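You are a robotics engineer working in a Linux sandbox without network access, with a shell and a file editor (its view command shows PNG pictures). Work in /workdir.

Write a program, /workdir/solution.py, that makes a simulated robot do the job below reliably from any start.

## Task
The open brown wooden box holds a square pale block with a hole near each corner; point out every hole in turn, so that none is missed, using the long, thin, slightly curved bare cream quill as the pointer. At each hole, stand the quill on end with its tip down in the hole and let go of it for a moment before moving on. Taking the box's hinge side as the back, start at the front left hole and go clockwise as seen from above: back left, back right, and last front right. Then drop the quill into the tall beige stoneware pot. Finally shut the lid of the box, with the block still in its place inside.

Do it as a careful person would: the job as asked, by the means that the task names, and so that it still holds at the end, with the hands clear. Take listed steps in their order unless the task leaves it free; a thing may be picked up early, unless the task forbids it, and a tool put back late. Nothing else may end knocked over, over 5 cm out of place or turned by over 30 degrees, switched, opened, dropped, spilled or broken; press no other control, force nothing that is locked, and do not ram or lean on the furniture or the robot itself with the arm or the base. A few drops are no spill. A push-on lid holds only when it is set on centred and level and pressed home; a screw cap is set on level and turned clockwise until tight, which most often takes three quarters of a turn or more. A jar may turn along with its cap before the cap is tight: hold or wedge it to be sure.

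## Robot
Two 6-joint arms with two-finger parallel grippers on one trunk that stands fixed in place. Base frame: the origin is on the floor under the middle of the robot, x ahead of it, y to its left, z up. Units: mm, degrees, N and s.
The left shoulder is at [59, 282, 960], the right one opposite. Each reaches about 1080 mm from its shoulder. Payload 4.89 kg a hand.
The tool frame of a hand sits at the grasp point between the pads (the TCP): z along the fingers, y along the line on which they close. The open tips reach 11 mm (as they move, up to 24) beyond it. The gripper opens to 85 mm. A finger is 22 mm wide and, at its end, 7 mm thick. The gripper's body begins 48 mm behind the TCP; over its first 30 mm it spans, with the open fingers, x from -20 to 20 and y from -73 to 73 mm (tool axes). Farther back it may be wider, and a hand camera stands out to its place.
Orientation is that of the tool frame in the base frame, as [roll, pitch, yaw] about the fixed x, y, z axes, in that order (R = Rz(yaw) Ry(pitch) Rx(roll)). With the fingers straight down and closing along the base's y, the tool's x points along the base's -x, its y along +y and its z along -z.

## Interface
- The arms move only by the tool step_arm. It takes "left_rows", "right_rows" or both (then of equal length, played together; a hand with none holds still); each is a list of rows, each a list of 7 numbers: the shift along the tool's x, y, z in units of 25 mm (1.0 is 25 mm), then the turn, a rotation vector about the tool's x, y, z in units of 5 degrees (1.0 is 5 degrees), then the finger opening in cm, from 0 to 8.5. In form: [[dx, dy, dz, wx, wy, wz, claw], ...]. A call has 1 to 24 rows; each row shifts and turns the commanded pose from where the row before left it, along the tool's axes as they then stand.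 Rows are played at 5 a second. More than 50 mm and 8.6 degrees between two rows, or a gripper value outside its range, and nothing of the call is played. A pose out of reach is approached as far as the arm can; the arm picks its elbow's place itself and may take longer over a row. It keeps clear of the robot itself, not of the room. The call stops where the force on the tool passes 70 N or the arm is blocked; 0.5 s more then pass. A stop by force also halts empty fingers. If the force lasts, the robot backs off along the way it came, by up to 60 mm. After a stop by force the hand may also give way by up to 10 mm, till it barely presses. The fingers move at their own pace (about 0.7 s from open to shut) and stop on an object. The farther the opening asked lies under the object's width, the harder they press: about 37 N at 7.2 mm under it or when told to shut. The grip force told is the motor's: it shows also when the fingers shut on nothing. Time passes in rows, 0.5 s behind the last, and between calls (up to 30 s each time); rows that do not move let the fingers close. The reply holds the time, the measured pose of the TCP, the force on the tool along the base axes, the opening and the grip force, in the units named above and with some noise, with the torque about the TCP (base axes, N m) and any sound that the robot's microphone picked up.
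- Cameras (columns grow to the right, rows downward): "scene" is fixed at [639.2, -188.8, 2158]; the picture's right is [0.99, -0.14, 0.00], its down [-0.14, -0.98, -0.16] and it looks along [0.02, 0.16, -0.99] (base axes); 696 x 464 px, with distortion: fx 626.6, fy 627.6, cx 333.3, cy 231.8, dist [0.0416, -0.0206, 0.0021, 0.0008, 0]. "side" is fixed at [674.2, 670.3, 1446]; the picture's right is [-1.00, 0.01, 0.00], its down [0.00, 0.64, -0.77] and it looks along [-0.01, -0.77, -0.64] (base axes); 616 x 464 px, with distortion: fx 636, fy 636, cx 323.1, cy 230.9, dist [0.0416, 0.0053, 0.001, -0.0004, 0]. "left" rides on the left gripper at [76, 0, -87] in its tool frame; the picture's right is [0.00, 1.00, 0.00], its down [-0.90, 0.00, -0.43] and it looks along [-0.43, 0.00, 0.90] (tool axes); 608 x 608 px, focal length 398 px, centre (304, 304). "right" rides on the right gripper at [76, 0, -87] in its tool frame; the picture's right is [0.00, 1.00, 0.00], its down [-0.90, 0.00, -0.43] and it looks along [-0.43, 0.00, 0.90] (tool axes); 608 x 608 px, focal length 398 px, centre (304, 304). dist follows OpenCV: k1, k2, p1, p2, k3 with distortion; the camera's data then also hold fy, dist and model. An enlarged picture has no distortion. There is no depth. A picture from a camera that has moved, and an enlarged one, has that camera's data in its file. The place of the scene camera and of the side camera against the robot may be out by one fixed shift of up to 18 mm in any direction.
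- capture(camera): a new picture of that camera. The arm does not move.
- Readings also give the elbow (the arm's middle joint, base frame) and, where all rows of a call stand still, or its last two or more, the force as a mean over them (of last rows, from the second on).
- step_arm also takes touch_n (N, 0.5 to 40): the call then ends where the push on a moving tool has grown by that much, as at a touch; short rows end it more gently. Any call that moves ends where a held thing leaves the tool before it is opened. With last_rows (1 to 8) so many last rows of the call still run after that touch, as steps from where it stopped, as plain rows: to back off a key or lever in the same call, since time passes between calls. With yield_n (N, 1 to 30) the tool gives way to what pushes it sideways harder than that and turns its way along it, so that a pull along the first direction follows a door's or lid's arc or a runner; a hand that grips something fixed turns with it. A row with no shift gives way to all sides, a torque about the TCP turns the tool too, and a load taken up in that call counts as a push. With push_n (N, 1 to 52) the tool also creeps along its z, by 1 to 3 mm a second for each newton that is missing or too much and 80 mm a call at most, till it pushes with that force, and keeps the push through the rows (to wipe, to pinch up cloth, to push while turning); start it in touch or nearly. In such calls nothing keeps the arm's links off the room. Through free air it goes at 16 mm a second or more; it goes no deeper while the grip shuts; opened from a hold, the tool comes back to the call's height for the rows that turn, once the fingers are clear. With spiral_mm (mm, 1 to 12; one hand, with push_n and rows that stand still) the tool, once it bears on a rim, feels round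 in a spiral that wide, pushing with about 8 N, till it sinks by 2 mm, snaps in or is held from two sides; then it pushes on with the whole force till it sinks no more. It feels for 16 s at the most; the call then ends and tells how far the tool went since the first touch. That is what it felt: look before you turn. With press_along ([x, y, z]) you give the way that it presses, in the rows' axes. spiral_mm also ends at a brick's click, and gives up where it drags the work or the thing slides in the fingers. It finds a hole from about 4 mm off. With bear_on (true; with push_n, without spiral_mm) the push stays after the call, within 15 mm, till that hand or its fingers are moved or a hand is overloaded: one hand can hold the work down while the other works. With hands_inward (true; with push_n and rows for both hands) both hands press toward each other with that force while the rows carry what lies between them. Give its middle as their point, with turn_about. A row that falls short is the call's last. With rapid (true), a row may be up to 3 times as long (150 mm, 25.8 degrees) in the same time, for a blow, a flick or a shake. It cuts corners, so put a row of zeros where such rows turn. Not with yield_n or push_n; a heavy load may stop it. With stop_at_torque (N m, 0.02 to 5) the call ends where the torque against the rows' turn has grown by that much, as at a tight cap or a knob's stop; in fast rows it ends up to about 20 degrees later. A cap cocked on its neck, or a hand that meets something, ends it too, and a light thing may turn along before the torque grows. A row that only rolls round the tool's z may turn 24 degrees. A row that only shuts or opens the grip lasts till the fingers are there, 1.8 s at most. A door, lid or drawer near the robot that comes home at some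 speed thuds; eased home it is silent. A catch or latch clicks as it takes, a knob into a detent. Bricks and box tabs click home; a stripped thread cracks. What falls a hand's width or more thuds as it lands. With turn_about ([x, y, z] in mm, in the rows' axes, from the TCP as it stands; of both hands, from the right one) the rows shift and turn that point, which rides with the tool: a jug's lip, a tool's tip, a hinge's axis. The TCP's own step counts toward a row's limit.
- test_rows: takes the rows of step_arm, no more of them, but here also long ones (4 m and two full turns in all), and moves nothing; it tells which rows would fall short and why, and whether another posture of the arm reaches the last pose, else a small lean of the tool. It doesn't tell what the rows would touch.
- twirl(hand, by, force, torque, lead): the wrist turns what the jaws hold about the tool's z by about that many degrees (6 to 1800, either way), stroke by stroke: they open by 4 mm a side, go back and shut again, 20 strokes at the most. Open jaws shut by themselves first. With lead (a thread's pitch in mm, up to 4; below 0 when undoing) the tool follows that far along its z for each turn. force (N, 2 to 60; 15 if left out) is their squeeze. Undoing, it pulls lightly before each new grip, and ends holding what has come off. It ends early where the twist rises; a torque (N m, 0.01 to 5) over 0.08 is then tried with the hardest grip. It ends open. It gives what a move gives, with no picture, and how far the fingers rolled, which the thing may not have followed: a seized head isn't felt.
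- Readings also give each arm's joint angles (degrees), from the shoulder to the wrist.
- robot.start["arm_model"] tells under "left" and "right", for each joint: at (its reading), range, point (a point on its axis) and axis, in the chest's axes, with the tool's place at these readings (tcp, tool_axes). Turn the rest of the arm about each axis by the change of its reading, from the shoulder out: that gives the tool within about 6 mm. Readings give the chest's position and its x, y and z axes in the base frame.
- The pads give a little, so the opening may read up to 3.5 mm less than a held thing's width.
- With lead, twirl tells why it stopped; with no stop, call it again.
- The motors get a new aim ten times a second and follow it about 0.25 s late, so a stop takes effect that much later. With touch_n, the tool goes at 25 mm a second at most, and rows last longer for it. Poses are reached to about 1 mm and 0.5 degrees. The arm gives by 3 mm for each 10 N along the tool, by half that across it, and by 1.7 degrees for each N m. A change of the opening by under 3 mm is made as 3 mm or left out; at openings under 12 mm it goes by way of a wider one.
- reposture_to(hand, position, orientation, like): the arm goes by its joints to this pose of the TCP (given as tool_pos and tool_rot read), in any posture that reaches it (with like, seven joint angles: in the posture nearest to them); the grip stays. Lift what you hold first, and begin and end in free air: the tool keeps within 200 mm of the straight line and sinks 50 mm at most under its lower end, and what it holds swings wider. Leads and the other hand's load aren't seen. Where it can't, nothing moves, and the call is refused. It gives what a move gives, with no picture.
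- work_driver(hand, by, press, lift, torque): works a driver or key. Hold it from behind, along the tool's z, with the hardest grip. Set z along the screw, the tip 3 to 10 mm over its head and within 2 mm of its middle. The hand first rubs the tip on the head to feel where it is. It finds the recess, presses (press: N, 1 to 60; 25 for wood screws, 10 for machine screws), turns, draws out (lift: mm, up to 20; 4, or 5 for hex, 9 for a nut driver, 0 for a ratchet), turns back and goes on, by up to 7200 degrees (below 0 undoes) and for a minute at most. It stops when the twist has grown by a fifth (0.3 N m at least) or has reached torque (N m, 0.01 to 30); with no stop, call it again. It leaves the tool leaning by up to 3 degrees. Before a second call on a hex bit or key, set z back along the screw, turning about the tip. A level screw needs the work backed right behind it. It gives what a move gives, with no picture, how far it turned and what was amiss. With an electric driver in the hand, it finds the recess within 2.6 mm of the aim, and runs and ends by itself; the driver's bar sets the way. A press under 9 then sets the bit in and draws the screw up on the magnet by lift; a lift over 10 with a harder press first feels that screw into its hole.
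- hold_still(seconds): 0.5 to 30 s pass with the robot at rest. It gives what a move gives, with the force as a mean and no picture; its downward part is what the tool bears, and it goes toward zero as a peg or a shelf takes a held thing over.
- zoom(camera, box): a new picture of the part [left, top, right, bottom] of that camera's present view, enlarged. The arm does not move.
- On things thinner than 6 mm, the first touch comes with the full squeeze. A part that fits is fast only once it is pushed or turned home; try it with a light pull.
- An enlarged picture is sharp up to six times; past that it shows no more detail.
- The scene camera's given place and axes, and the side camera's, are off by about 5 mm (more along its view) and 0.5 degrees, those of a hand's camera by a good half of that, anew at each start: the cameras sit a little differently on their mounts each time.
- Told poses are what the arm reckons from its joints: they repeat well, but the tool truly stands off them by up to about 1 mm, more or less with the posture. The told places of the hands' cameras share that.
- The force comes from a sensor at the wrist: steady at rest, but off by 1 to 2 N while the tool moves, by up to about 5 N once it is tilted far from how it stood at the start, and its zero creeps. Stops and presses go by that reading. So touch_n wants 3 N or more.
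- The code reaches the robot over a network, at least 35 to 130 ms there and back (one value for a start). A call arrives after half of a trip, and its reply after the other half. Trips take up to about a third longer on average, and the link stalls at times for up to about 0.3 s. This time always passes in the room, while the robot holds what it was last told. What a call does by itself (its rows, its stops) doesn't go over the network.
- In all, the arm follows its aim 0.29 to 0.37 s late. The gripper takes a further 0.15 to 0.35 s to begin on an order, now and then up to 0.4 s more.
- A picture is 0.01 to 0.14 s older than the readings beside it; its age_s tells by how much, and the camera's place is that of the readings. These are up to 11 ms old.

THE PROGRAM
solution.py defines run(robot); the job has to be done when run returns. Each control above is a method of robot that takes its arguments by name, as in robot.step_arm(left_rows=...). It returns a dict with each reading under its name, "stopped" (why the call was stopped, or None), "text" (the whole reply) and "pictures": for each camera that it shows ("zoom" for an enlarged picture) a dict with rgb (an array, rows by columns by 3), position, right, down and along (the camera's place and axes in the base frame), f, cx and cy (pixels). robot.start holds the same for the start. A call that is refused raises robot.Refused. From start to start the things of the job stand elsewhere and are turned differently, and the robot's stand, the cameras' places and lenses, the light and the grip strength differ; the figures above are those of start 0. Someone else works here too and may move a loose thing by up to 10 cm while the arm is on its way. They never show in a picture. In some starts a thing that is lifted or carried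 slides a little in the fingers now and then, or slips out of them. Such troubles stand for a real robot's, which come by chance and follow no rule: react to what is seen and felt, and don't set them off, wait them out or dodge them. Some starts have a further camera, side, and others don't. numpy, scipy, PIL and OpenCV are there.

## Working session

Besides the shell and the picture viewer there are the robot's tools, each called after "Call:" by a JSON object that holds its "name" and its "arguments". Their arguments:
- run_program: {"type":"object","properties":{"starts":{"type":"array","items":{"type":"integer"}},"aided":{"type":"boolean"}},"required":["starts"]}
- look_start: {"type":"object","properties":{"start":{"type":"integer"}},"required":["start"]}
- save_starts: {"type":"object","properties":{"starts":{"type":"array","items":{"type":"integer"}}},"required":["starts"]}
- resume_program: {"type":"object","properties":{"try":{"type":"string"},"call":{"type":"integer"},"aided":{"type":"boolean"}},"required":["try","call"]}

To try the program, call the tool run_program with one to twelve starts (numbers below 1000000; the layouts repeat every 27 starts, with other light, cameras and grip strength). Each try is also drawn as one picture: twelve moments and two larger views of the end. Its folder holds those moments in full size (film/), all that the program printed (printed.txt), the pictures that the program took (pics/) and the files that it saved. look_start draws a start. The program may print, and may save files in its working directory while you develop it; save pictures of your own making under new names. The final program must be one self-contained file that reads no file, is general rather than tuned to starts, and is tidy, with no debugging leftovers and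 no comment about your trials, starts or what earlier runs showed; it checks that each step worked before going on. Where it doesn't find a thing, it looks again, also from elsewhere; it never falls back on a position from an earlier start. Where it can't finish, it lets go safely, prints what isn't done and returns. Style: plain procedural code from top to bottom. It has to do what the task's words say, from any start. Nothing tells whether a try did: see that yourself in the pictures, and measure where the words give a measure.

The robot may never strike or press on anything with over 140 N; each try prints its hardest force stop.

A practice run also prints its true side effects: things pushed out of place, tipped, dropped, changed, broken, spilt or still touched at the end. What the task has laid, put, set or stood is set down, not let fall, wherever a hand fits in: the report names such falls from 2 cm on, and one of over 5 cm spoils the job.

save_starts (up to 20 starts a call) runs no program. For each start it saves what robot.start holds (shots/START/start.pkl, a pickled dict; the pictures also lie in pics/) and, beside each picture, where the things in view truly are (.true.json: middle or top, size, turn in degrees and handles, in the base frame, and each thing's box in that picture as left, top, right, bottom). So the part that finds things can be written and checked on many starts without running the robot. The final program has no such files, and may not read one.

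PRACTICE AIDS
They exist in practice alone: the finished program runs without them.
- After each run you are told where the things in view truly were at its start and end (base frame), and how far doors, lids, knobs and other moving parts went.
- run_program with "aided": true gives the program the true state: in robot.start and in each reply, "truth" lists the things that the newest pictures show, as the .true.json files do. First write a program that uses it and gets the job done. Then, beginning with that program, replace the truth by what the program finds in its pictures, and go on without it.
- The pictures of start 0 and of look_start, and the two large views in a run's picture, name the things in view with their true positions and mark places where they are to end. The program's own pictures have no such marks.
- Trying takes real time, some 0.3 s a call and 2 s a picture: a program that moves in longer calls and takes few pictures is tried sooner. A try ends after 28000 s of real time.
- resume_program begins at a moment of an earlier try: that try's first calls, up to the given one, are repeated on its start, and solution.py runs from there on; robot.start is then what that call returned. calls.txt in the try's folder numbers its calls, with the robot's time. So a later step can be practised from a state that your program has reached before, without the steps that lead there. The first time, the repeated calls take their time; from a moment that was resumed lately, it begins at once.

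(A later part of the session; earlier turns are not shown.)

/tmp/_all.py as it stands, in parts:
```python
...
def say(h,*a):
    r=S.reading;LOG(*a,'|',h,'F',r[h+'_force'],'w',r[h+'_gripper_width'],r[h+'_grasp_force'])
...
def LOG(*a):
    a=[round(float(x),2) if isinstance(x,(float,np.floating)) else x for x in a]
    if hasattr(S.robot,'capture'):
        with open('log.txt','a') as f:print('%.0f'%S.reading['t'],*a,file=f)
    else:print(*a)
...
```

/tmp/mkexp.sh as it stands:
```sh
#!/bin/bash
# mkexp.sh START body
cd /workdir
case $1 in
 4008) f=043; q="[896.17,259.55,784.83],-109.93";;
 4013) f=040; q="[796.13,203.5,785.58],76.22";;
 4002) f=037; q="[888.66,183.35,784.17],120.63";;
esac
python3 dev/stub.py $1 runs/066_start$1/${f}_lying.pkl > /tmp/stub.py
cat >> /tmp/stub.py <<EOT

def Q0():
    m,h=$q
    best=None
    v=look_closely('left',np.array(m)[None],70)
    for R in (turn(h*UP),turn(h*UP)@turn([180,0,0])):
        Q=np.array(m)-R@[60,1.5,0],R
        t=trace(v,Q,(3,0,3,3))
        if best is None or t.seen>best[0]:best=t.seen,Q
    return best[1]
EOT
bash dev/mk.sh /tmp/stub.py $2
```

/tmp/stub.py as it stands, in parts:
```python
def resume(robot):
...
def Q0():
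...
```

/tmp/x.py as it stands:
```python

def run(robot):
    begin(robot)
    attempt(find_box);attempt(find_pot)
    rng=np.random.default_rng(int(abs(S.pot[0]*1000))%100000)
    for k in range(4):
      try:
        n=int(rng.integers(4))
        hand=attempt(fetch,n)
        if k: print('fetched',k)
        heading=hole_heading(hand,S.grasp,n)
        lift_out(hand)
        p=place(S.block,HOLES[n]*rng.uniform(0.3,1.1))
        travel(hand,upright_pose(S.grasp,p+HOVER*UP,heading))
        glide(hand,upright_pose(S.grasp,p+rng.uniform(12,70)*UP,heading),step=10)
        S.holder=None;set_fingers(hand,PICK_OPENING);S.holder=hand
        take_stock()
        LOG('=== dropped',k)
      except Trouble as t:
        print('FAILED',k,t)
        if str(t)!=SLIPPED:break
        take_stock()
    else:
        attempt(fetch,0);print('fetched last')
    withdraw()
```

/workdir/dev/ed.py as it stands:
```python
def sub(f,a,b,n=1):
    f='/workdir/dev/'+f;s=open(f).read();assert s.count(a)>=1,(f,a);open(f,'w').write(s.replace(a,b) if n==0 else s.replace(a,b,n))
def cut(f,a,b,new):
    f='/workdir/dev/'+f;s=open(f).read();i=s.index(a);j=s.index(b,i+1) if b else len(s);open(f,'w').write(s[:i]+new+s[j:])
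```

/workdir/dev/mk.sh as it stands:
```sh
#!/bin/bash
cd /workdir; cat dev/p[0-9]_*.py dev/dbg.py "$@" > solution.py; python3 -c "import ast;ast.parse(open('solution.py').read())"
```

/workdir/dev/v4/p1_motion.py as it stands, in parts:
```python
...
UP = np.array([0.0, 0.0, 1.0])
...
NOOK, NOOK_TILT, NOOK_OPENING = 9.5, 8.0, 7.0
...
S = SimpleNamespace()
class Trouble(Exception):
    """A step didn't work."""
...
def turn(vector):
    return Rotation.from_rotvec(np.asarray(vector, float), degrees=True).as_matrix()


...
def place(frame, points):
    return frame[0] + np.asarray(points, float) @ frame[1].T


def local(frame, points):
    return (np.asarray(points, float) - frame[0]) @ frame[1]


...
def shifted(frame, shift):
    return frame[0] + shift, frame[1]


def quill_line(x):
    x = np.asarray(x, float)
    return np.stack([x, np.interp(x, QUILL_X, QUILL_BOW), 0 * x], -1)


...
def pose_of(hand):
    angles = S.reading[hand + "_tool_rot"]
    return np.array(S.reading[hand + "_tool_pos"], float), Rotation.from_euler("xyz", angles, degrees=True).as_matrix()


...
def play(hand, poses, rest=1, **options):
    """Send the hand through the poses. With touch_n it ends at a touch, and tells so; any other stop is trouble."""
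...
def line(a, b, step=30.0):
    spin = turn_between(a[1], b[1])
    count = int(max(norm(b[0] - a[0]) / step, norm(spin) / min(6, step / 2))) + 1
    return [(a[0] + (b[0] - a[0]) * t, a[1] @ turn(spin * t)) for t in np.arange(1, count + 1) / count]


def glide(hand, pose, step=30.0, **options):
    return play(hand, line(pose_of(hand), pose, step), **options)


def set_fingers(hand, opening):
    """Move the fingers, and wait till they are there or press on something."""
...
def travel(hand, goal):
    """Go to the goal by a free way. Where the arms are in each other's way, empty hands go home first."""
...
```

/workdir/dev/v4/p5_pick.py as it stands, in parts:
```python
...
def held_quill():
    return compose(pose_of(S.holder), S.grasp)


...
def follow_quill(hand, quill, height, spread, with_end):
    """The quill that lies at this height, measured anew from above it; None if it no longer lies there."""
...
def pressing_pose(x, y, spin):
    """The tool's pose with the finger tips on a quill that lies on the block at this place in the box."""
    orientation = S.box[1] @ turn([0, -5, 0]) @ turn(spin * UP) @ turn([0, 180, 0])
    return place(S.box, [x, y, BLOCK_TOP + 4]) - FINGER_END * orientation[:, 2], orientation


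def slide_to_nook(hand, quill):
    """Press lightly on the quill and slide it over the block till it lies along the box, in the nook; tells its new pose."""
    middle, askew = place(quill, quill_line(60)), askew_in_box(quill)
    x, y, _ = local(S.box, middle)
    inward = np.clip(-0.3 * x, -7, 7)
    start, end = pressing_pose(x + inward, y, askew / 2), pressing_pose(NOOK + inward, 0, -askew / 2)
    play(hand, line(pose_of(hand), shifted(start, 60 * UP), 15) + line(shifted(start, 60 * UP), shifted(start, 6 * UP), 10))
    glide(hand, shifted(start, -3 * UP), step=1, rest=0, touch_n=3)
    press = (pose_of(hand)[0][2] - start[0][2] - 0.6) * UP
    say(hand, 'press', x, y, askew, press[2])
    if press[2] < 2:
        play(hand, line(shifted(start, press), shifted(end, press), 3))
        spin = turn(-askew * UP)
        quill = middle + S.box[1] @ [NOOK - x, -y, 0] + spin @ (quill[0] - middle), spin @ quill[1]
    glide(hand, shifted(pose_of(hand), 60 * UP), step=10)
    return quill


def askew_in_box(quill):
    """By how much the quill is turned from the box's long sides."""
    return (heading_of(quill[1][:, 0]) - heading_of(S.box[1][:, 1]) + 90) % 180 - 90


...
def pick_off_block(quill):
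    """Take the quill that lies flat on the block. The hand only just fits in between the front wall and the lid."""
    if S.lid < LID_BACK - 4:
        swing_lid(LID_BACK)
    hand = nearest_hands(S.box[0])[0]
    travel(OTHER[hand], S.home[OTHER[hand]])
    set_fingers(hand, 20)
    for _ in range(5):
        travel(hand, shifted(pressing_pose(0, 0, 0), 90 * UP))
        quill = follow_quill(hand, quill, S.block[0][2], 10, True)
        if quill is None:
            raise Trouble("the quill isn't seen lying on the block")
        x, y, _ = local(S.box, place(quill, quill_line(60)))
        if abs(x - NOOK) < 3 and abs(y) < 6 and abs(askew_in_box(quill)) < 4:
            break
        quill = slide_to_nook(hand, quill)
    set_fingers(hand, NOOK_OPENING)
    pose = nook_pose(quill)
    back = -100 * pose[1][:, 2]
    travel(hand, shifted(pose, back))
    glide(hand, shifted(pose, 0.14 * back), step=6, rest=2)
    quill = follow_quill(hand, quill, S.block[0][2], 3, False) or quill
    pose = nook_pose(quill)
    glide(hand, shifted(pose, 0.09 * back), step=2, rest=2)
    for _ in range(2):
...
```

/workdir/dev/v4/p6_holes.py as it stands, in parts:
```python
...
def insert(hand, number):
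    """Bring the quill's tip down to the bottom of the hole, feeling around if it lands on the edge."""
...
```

Call:
{"name": "resume_program", "arguments": {"try": "066_start4008", "call": 165}}

```text
start 4008: the program ran to its end; ended at 399 s after 34 calls; force stops 0; side effects: none; picture: runs/069_start4008/film.png
truly, at the start (base frame, mm): curved long quill middle [743.0, 23.0, 762.0], turned -166.0 degrees; first jig hole top [861.0, 269.0, 771.0], turned -90.0 degrees; third jig hole top [899.0, 269.0, 771.0], turned -90.0 degrees; fourth jig hole top [899.0, 231.0, 771.0], turned -90.0 degrees; second jig hole top [861.0, 231.0, 771.0], turned -90.0 degrees; stoneware feather pot middle [784.0, -150.0, 822.0], turned -41.0 degrees; chair box lid middle [932.0, 250.0, 882.0], turned to 92.1 degrees (shut 0.0, open 105.0)
truly, at the end (base frame, mm): curved long quill middle [891.0, 252.0, 785.0], turned 84.0 degrees; first jig hole top [860.0, 266.0, 771.0], turned -89.0 degrees; third jig hole top [898.0, 266.0, 771.0], turned -89.0 degrees; fourth jig hole top [898.0, 228.0, 771.0], turned -89.0 degrees; second jig hole top [860.0, 228.0, 771.0], turned -89.0 degrees; stoneware feather pot middle [784.0, -150.0, 822.0], turned -41.0 degrees; chair box lid middle [944.0, 250.0, 880.0], turned to 105.0 degrees (shut 0.0, open 105.0); wooden chair box middle [880.0, 250.0, 795.0], turned -90.0 degrees; four-hole leg jig middle [879.0, 247.0, 774.0], turned -89.0 degrees; quill shaving middle [1000.0, 415.0, 760.0], turned -97.0 degrees; dark grey feather middle [1032.0, 90.0, 763.0], turned 65.0 degrees; pencil middle [1075.0, 375.0, 764.0], turned 3.0 degrees; thick quill rail middle [1081.0, 135.0, 762.0], turned -112.0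 degrees; pointed clear quill tube middle [1140.0, 168.0, 762.0], turned -92.0 degrees; small spotted feather middle [1110.0, 124.0, 763.0], turned 6.0 degrees; plywood gluing jig middle [1045.0, 485.0, 765.0], turned -90.0 degrees
truly, parts that move: chair box lid turns from 0 (shut) to 105 (open) degrees: 92.1 at the start, 92.1 to 105 on the way, 105 at the end
360 lying 001 [895.93 259.81 784.84] -109.9 116.0 116.0 [120.0]
360 AT 14.4 11.04 -20.19 bow -0.94
365 press 14.4 11.04 -20.19 -1.91 | left F [-0.8, 0.0, 1.6] w 35.9 0.2
367 pressed | left F [-0.9, 0.2, 4.4] w 35.9 0.1
367 p 002
370 dragged | left F [0.3, 1.4, 3.2] w 36.7 0.1
370 d 003
374 lying 004 [891.48 255.95 784.84] -100.17 116.0 116.0 [120.0]
374 AT 9.88 6.97 -10.47 bow -0.98
379 press 9.88 6.97 -10.47 -2.11 | left F [-0.5, -0.5, 1.5] w 35.9 0.1
381 pressed | left F [-0.8, 0.1, 4.2] w 35.9 0.1
381 p 005
383 dragged | left F [-0.2, 0.7, 4.2] w 36.3 0.3
383 d 006
386 lying 007 [892.35 254.27 784.83] -96.52 116.0 116.0 [120.0, 0.0]
386 AT 10.72 5.2 -6.82 bow -0.99
392 press 10.72 5.2 -6.82 -2.71 | left F [-0.7, -0.3, 2.5] w 35.9 0.1
393 pressed | left F [0.1, -1.4, 5.5] w 36.3 0.9
393 p 008
395 dragged | left F [0.4, 0.8, 6.0] w 36.3 0.2
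395 d 009
399 lying 010 [890.09 251.64 784.83] -92.4 116.0 116.0 [120.0]
399 AT 8.44 2.49 -2.69 bow -1.0
```

```bash
cd /workdir && python3 - <<'EOF'
import sys;sys.path.insert(0,'dev')
from ed import sub,cut
cut('p5_pick.py','def slide_to_nook','def askew_in_box','''def drag_to_nook(hand, quill):
    """Press lightly on the quill and drag it towards the nook, to lie along the box; tells its likely pose then.

    It slides on the block and under the fingers alike, so they go twice the way.
    """
    middle, askew = place(quill, quill_line(60)), np.clip(askew_in_box(quill), -12, 12)
    x, y, _ = local(S.box, middle)
    ahead, aside = np.clip([NOOK - x, -y], -10, 10)
    x -= np.clip(0.3 * x, -7, 7)
    start, end = pressing_pose(x, y, askew), pressing_pose(min(x + 2 * ahead, NOOK + 6), y + 2 * aside, -askew)
    glide(hand, shifted(start, 60 * UP), step=15)
    if not glide(hand, shifted(start, 6 * UP), step=5, touch_n=4):
        glide(hand, shifted(start, -3 * UP), step=1, rest=0, touch_n=3)
    press = (pose_of(hand)[0][2] - start[0][2] - 1.6) * UP
    say(hand, 'press', x, y, askew, press[2])
    if press[2] < 1:
        play(hand, [shifted(start, press)] * 2 + line(shifted(start, press), shifted(end, press), 3))
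        say(hand, 'dragged')
        spin = turn(-askew * UP)
        quill = middle + S.box[1] @ [ahead, aside, 0] + spin @ (quill[0] - middle), spin @ quill[1]
    glide(hand, shifted(pose_of(hand), 60 * UP), step=10)
    return quill


''')
sub('p5_pick.py','''    set_fingers(hand, 20)
    for _ in range(5):
        travel(hand, shifted(pressing_pose(0, 0, 0), 90 * UP))
        quill = follow_quill(hand, quill, S.block[0][2], 10, True)
''','''    set_fingers(hand, 36)
    for _ in range(9):
        travel(hand, shifted(pressing_pose(0, 0, 0), 90 * UP))
        quill = follow_quill(hand, quill, S.block[0][2], 20, False)
''')
sub('p5_pick.py','''        quill = slide_to_nook(hand, quill)
''','''        quill = drag_to_nook(hand, quill)
    else:
        raise Trouble("the quill can't be dragged within the fingers' reach")
''')
sub('p5_pick.py','''        if abs(x - NOOK) < 3 and''','''        LOG('AT', x, y, askew_in_box(quill))
        if abs(x - NOOK) < 3 and''')
EOF
cat > /tmp/exp_body.py <<'EOF'

def run(robot):
    resume(robot)
    try:
        pick_off_block(Q0());LOG('PICKED',held_quill()[0])
    except Trouble as t:
        LOG('TROUBLE',t)
    print(''.join(l for l in open('log.txt') if ' lying ' not in l))
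EOF
sed -n '/^def drag_to_nook/,/^def laying_pose/p' dev/p5_pick.py | head -40; bash /tmp/mkexp.sh 4013 /tmp/exp_body.py
```

```text
def drag_to_nook(hand, quill):
    """Press lightly on the quill and drag it towards the nook, to lie along the box; tells its likely pose then.

    It slides on the block and under the fingers alike, so they go twice the way.
    """
    middle, askew = place(quill, quill_line(60)), np.clip(askew_in_box(quill), -12, 12)
    x, y, _ = local(S.box, middle)
    ahead, aside = np.clip([NOOK - x, -y], -10, 10)
    x -= np.clip(0.3 * x, -7, 7)
    start, end = pressing_pose(x, y, askew), pressing_pose(min(x + 2 * ahead, NOOK + 6), y + 2 * aside, -askew)
    glide(hand, shifted(start, 60 * UP), step=15)
    if not glide(hand, shifted(start, 6 * UP), step=5, touch_n=4):
        glide(hand, shifted(start, -3 * UP), step=1, rest=0, touch_n=3)
    press = (pose_of(hand)[0][2] - start[0][2] - 1.6) * UP
    say(hand, 'press', x, y, askew, press[2])
    if press[2] < 1:
        play(hand, [shifted(start, press)] * 2 + line(shifted(start, press), shifted(end, press), 3))
        say(hand, 'dragged')
        spin = turn(-askew * UP)
        quill = middle + S.box[1] @ [ahead, aside, 0] + spin @ (quill[0] - middle), spin @ quill[1]
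    glide(hand, shifted(pose_of(hand), 60 * UP), step=10)
    return quill


def askew_in_box(quill):
    """By how much the quill is turned from the box's long sides."""
    return (heading_of(quill[1][:, 0]) - heading_of(S.box[1][:, 1]) + 90) % 180 - 90


def nook_pose(quill):
    """The tool's pose that pinches the quill beyond the block's edge, with its camera over the block."""
    side = -1 if local(S.box, S.block[0])[1] > 0 else 1
    stations = np.arange(QUILL_LENGTH)
    beyond = side * local(S.block, place(quill, quill_line(stations)))[:, 1] - BLOCK_HALF
    station = stations[np.abs(beyond - FINGER_HALF - 3).argmin()]
    along = tangent(quill, station) * np.sign(tangent(quill, station) @ S.box[1][:, 1])
    orientation = axes(-turn(-NOOK_TILT * along) @ UP, -side * along)
    return place(quill, quill_line(station)) - (FINGER_END - 4) * orientation[:, 2], orientation
```

Call:
{"name": "resume_program", "arguments": {"try": "066_start4013", "call": 146}}

```text
start 4013: the program ran to its end; ended at 439 s after 57 calls; force stops 0; side effects: quill upright curved is still touched; picture: runs/070_start4013/film.png
truly, at the start (base frame, mm): curved long quill middle [638.0, -176.0, 762.0], turned 78.0 degrees; first jig hole top [761.0, 219.0, 771.0], turned -90.0 degrees; third jig hole top [799.0, 219.0, 771.0], turned -90.0 degrees; fourth jig hole top [799.0, 181.0, 771.0], turned -90.0 degrees; second jig hole top [761.0, 181.0, 771.0], turned -90.0 degrees; stoneware feather pot middle [751.0, 44.0, 822.0], turned 51.0 degrees; chair box lid middle [832.0, 200.0, 882.0], turned to 92.1 degrees (shut 0.0, open 105.0)
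truly, at the end (base frame, mm): curved long quill middle [778.0, 201.0, 884.0], turned 88.0 degrees; first jig hole top [760.0, 217.0, 771.0], turned -89.0 degrees; third jig hole top [798.0, 217.0, 771.0], turned -89.0 degrees; fourth jig hole top [799.0, 179.0, 771.0], turned -89.0 degrees; second jig hole top [761.0, 179.0, 771.0], turned -89.0 degrees; stoneware feather pot middle [751.0, 44.0, 822.0], turned 51.0 degrees; chair box lid middle [844.0, 200.0, 880.0], turned to 105.0 degrees (shut 0.0, open 105.0); wooden chair box middle [781.0, 199.0, 795.0], turned -89.0 degrees; four-hole leg jig middle [779.0, 198.0, 774.0], turned -89.0 degrees; dark grey feather middle [932.0, 40.0, 763.0], turned 65.0 degrees; thick quill rail middle [981.0, 85.0, 762.0], turned -112.0 degrees; pencil middle [975.0, 325.0, 764.0], turned 3.0 degrees; small spotted feather middle [1010.0, 75.0, 763.0], turned 6.0 degrees; pointed clear quill tube middle [1040.0, 118.0, 762.0], turned -92.0 degrees; thin clear quill tube middle [1042.0, 49.0, 761.0], turned -54.0 degrees; short quill rail middle [1057.0, 30.0, 762.0], turned -92.0 degrees
truly, parts that move: chair box lid turns from 0 (shut) to 105 (open) degrees: 92.1 at the start, 92.1 to 105 on the way, 105 at the end
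334 AT 16.48 3.22 -13.84
341 press 11.53 3.22 -12.0 -3.99 | left F [-0.5, 0.6, 1.9] w 36.4 0.2
346 dragged | left F [0.0, 0.8, 2.7] w 36.4 0.1
350 AT 13.5 1.62 -10.76
357 press 9.45 1.62 -10.76 -3.99 | left F [-0.1, 0.2, 0.8] w 36.4 0.2
362 dragged | left F [0.5, 0.6, 3.0] w 36.8 0.3
365 AT 12.8 0.14 -7.25
373 press 8.96 0.14 -7.25 -4.39 | left F [-0.4, 0.2, 2.9] w 36.4 0.4
376 dragged | left F [0.6, -0.3, 2.5] w 36.8 0.6
380 AT 11.96 0.17 -5.82
388 press 8.37 0.17 -5.82 -4.19 | left F [-0.1, 0.3, 1.7] w 36.4 0.2
391 dragged | left F [0.6, -0.1, 2.7] w 36.8 0.3
394 AT 10.75 0.33 -4.93
402 press 7.52 0.33 -4.93 -4.19 | left F [0.0, 0.2, 2.6] w 36.4 0.5
405 dragged | left F [0.0, -0.2, 4.3] w 36.4 0.2
408 AT 9.98 -0.04 -0.37
431 reached [ 0.33 -0.09  0.  ] | left F [-1.1, -0.1, 1.5] w 6.8 0.0
434 pinched | left F [-1.1, 0.8, 1.9] w 4.0 24.8
439 PICKED [777.74 139.6  884.68]
```

```bash
cd /workdir && python3 - <<'EOF'
import sys;sys.path.insert(0,'dev')
from ed import sub,cut
sub('p5_pick.py','glide(hand, shifted(start, -3 * UP), step=1, rest=0, touch_n=3)\n    press = (pose_of(hand)[0][2] - start[0][2] - 1.6) * UP','glide(hand, shifted(start, -5 * UP), step=1, rest=0, touch_n=3)\n    press = (pose_of(hand)[0][2] - start[0][2] - 2) * UP')
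EOF
bash /tmp/mkexp.sh 4002 /tmp/exp_body.py
```

```text
(no output)
```

Call:
{"name": "resume_program", "arguments": {"try": "066_start4002", "call": 112}}

```text
start 4002: the program ran to its end; ended at 353 s after 57 calls; force stops 0; side effects: quill upright curved is still touched; picture: runs/071_start4002/film.png
truly, at the start (base frame, mm): curved long quill middle [723.0, -129.0, 762.0], turned -98.0 degrees; first jig hole top [861.0, 219.0, 771.0], turned -90.0 degrees; third jig hole top [899.0, 219.0, 771.0], turned -90.0 degrees; fourth jig hole top [899.0, 181.0, 771.0], turned -90.0 degrees; second jig hole top [861.0, 181.0, 771.0], turned -90.0 degrees; stoneware feather pot middle [917.0, -386.0, 822.0], turned -125.0 degrees; chair box lid middle [932.0, 200.0, 882.0], turned to 92.1 degrees (shut 0.0, open 105.0)
truly, at the end (base frame, mm): curved long quill middle [877.0, 196.0, 882.0], turned -90.0 degrees; first jig hole top [858.0, 219.0, 771.0], turned -94.0 degrees; third jig hole top [896.0, 217.0, 771.0], turned -94.0 degrees; fourth jig hole top [894.0, 179.0, 771.0], turned -94.0 degrees; second jig hole top [856.0, 181.0, 771.0], turned -94.0 degrees; stoneware feather pot middle [917.0, -386.0, 822.0], turned -125.0 degrees; chair box lid middle [943.0, 200.0, 880.0], turned to 105.0 degrees (shut 0.0, open 105.0); wooden chair box middle [880.0, 200.0, 795.0], turned -90.0 degrees; four-hole leg jig middle [876.0, 199.0, 774.0], turned -94.0 degrees; dark grey feather middle [1032.0, 40.0, 763.0], turned 65.0 degrees; small spotted feather middle [1110.0, 75.0, 763.0], turned 6.0 degrees; pencil middle [1075.0, 325.0, 764.0], turned 3.0 degrees; tan downy feather middle [1145.0, -38.0, 764.0], turned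 -12.0 degrees; barred wing feather middle [1119.0, -64.0, 764.0], turned -21.0 degrees; plywood gluing jig middle [1045.0, 435.0, 765.0], turned -90.0 degrees; large brown feather middle [1218.0, 195.0, 763.0], turned -41.0 degrees
truly, parts that move: chair box lid turns from 0 (shut) to 105 (open) degrees: 92.1 at the start, 92.1 to 105 on the way, 105 at the end
247 AT 10.92 -15.73 30.45
254 press 7.64 -15.73 12.0 -1.07 | left F [-0.3, -0.2, 1.4] w 36.0 0.1
259 dragged | left F [-0.4, 0.4, -0.1] w 36.0 0.2
263 AT 5.59 -7.24 26.53
270 press 3.91 -7.24 12.0 -1.77 | left F [-0.4, -0.1, 0.5] w 36.0 0.1
275 dragged | left F [-0.9, -0.5, 1.5] w 36.0 0.0
279 AT 16.89 1.87 9.79
286 press 11.82 1.87 9.79 -2.87 | left F [-0.4, 0.2, 1.1] w 36.0 0.3
291 dragged | left F [-0.3, 0.7, 0.1] w 36.0 0.0
294 AT 17.36 -0.85 8.17
302 press 12.15 -0.85 8.17 -2.97 | left F [-0.3, -0.8, 1.4] w 36.0 0.0
305 dragged | left F [0.7, 0.0, 0.5] w 36.0 0.1
309 AT 14.28 5.19 0.59
316 press 10.0 5.19 0.59 -2.17 | left F [-0.6, 0.0, 1.8] w 36.0 0.0
319 dragged | left F [0.5, 0.6, 2.5] w 36.4 0.1
322 AT 8.66 -3.46 0.54
346 reached [-0.29  0.43  1.02] | left F [-1.3, -0.5, 0.5] w 6.0 0.0
349 pinched | left F [-0.3, -0.3, 0.4] w 3.6 19.6
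353 PICKED [876.28 134.8  881.77]
```

```bash
cd /workdir && bash dev/mk.sh /tmp/x.py
```

```text
(no output)
```

Call:
{"name": "run_program", "arguments": {"starts": [4002,4008,4013,4005,4010,4017]}}

```text
start 4002: the program ran to its end; ended at 1102 s after 512 calls; force stops 0; side effects: none; picture: runs/072_start4002/film.png
truly, at the start (base frame, mm): curved long quill middle [723.0, -129.0, 762.0], turned -98.0 degrees; first jig hole top [861.0, 219.0, 771.0], turned -90.0 degrees; third jig hole top [899.0, 219.0, 771.0], turned -90.0 degrees; fourth jig hole top [899.0, 181.0, 771.0], turned -90.0 degrees; second jig hole top [861.0, 181.0, 771.0], turned -90.0 degrees; stoneware feather pot middle [917.0, -386.0, 822.0], turned -125.0 degrees; chair box lid middle [932.0, 200.0, 882.0], turned to 92.1 degrees (shut 0.0, open 105.0)
truly, at the end (base frame, mm): curved long quill middle [821.0, 314.0, 762.0], turned -149.0 degrees; first jig hole top [859.0, 217.0, 771.0], turned -82.0 degrees; third jig hole top [896.0, 223.0, 771.0], turned -82.0 degrees; fourth jig hole top [902.0, 185.0, 771.0], turned -82.0 degrees; second jig hole top [864.0, 180.0, 771.0], turned -82.0 degrees; stoneware feather pot middle [917.0, -386.0, 822.0], turned -125.0 degrees; chair box lid middle [948.0, 201.0, 880.0], turned to 105.0 degrees (shut 0.0, open 105.0)
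truly, parts that move: chair box lid turns from 0 (shut) to 105 (open) degrees: 92.1 at the start, 92.1 to 105 on the way, 105 at the end
fetched 1
fetched 2
fetched 3
Trouble: the fingers missed the quill
fetched last

start 4008: the program ran to its end; ended at 368 s after 189 calls; force stops 0; side effects: none; picture: runs/072_start4008/film.png
truly, at the start (base frame, mm): curved long quill middle [743.0, 23.0, 762.0], turned -166.0 degrees; first jig hole top [861.0, 269.0, 771.0], turned -90.0 degrees; third jig hole top [899.0, 269.0, 771.0], turned -90.0 degrees; fourth jig hole top [899.0, 231.0, 771.0], turned -90.0 degrees; second jig hole top [861.0, 231.0, 771.0], turned -90.0 degrees; stoneware feather pot middle [784.0, -150.0, 822.0], turned -41.0 degrees; chair box lid middle [932.0, 250.0, 882.0], turned to 92.1 degrees (shut 0.0, open 105.0)
truly, at the end (base frame, mm): curved long quill middle [910.0, 280.0, 810.0], turned 76.0 degrees; first jig hole top [861.0, 269.0, 771.0], turned -90.0 degrees; third jig hole top [899.0, 269.0, 771.0], turned -90.0 degrees; fourth jig hole top [899.0, 231.0, 771.0], turned -90.0 degrees; second jig hole top [861.0, 231.0, 771.0], turned -90.0 degrees; stoneware feather pot middle [784.0, -150.0, 822.0], turned -41.0 degrees; chair box lid middle [943.0, 250.0, 880.0], turned to 105.0 degrees (shut 0.0, open 105.0)
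truly, parts that move: chair box lid turns from 0 (shut) to 105 (open) degrees: 92.1 at the start, 92.1 to 105 on the way, 105 at the end
fetched 1
Trouble: the quill isn't seen lying on the block
Trouble: the quill isn't seen lying on the block
Trouble: the quill isn't seen lying on the block
FAILED 2 the quill isn't seen lying on the block

start 4013: the program ran to its end; ended at 1005 s after 465 calls; force stops 0; side effects: none; picture: runs/072_start4013/film.png
truly, at the start (base frame, mm): curved long quill middle [638.0, -176.0, 762.0], turned 78.0 degrees; first jig hole top [761.0, 219.0, 771.0], turned -90.0 degrees; third jig hole top [799.0, 219.0, 771.0], turned -90.0 degrees; fourth jig hole top [799.0, 181.0, 771.0], turned -90.0 degrees; second jig hole top [761.0, 181.0, 771.0], turned -90.0 degrees; stoneware feather pot middle [751.0, 44.0, 822.0], turned 51.0 degrees; chair box lid middle [832.0, 200.0, 882.0], turned to 92.1 degrees (shut 0.0, open 105.0)
truly, at the end (base frame, mm): curved long quill middle [774.0, 328.0, 763.0], turned 159.0 degrees; first jig hole top [757.0, 223.0, 771.0], turned -88.0 degrees; third jig hole top [795.0, 224.0, 771.0], turned -88.0 degrees; fourth jig hole top [796.0, 186.0, 771.0], turned -88.0 degrees; second jig hole top [758.0, 185.0, 771.0], turned -88.0 degrees; stoneware feather pot middle [751.0, 44.0, 822.0], turned 51.0 degrees; chair box lid middle [846.0, 199.0, 880.0], turned to 105.0 degrees (shut 0.0, open 105.0)
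truly, parts that move: chair box lid turns from 0 (shut) to 105 (open) degrees: 92.1 at the start, 92.1 to 105 on the way, 105 at the end
Trouble: the quill can't be dragged within the fingers' reach
fetched 1
fetched 2
fetched 3
fetched last

start 4005: the program ran to its end; ended at 1012 s after 493 calls; force stops 0; side effects: none; picture: runs/072_start4005/film.png
truly, at the start (base frame, mm): curved long quill middle [744.0, -121.0, 762.0], turned -159.0 degrees; first jig hole top [761.0, 219.0, 771.0], turned -90.0 degrees; third jig hole top [799.0, 219.0, 771.0], turned -90.0 degrees; fourth jig hole top [799.0, 181.0, 771.0], turned -90.0 degrees; second jig hole top [761.0, 181.0, 771.0], turned -90.0 degrees; stoneware feather pot middle [663.0, -214.0, 822.0], turned 79.0 degrees; chair box lid middle [832.0, 200.0, 882.0], turned to 92.1 degrees (shut 0.0, open 105.0); wooden chair box middle [780.0, 200.0, 795.0], turned -90.0 degrees; four-hole leg jig middle [780.0, 200.0, 774.0], turned -90.0 degrees
truly, at the end (base frame, mm): curved long quill middle [778.0, 178.0, 787.0], turned -52.0 degrees; first jig hole top [754.0, 226.0, 771.0], turned -90.0 degrees; third jig hole top [792.0, 226.0, 771.0], turned -90.0 degrees; fourth jig hole top [792.0, 188.0, 771.0], turned -90.0 degrees; second jig hole top [754.0, 188.0, 771.0], turned -90.0 degrees; stoneware feather pot middle [663.0, -214.0, 822.0], turned 79.0 degrees; chair box lid middle [843.0, 200.0, 880.0], turned to 105.0 degrees (shut 0.0, open 105.0)
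truly, parts that move: chair box lid turns from 0 (shut) to 105 (open) degrees: 92.1 at the start, 92.1 to 105 on the way, 105 at the end
fetched 1
Trouble: the fingers missed the quill
Trouble: the fingers missed the quill
fetched 2
Trouble: the fingers missed the quill
Trouble: no hand can get at the fallen quill
Trouble: no hand can get at the fallen quill
Trouble: no hand can get at the fallen quill
FAILED 3 no hand can get at the fallen quill

start 4010: the program ran to its end; ended at 1298 s after 623 calls; force stops 0; side effects: none; picture: runs/072_start4010/film.png
truly, at the start (base frame, mm): curved long quill middle [794.0, -111.0, 762.0], turned -130.0 degrees; first jig hole top [761.0, 169.0, 771.0], turned -90.0 degrees; third jig hole top [799.0, 169.0, 771.0], turned -90.0 degrees; fourth jig hole top [799.0, 131.0, 771.0], turned -90.0 degrees; second jig hole top [761.0, 131.0, 771.0], turned -90.0 degrees; stoneware feather pot middle [806.0, -448.0, 822.0], turned -144.0 degrees; chair box lid middle [832.0, 150.0, 882.0], turned to 92.1 degrees (shut 0.0, open 105.0); wooden chair box middle [780.0, 150.0, 795.0], turned -90.0 degrees
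truly, at the end (base frame, mm): curved long quill middle [786.0, 30.0, 764.0], turned -161.0 degrees; first jig hole top [758.0, 159.0, 771.0], turned -81.0 degrees; third jig hole top [796.0, 165.0, 771.0], turned -81.0 degrees; fourth jig hole top [802.0, 128.0, 771.0], turned -81.0 degrees; second jig hole top [764.0, 122.0, 771.0], turned -81.0 degrees; stoneware feather pot middle [806.0, -448.0, 822.0], turned -144.0 degrees; chair box lid middle [846.0, 149.0, 880.0], turned to 105.0 degrees (shut 0.0, open 105.0)
truly, parts that move: chair box lid turns from 0 (shut) to 105 (open) degrees: 92.1 at the start, 92.1 to 105 on the way, 105 at the end
fetched 1
Trouble: the quill can't be dragged within the fingers' reach
fetched 2
Trouble: the quill can't be dragged within the fingers' reach
Trouble: the quill can't be dragged within the fingers' reach
Trouble: the fingers missed the quill
fetched 3
fetched last

start 4017: the program ran to its end; ended at 1064 s after 606 calls; force stops 0; side effects: none; picture: runs/072_start4017/film.png
truly, at the start (base frame, mm): curved long quill middle [762.0, -15.0, 762.0], turned -150.0 degrees; first jig hole top [811.0, 219.0, 771.0], turned -90.0 degrees; third jig hole top [849.0, 219.0, 771.0], turned -90.0 degrees; fourth jig hole top [849.0, 181.0, 771.0], turned -90.0 degrees; second jig hole top [811.0, 181.0, 771.0], turned -90.0 degrees; stoneware feather pot middle [836.0, -124.0, 822.0], turned 18.0 degrees; chair box lid middle [882.0, 200.0, 882.0], turned to 92.1 degrees (shut 0.0, open 105.0)
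truly, at the end (base frame, mm): curved long quill middle [868.0, 200.0, 768.0], turned -85.0 degrees; first jig hole top [805.0, 208.0, 771.0], turned -87.0 degrees; third jig hole top [843.0, 210.0, 771.0], turned -87.0 degrees; fourth jig hole top [845.0, 172.0, 771.0], turned -87.0 degrees; second jig hole top [807.0, 170.0, 771.0], turned -87.0 degrees; stoneware feather pot middle [836.0, -124.0, 822.0], turned 18.0 degrees; chair box lid middle [895.0, 200.0, 880.0], turned to 105.0 degrees (shut 0.0, open 105.0)
truly, parts that move: chair box lid turns from 0 (shut) to 105 (open) degrees: 92.1 at the start, 92.1 to 105 on the way, 105 at the end
Trouble: the quill has left the fingers
Trouble: the fingers missed the quill
Trouble: the fingers missed the quill
Trouble: the quill can't be dragged within the fingers' reach
Trouble: no hand can get at the fallen quill
Trouble: no hand can get at the fallen quill
Trouble: the quill isn't found
Trouble: the quill isn't found
Trouble: no hand can get at the fallen quill
FAILED 1 no hand can get at the fallen quill
```

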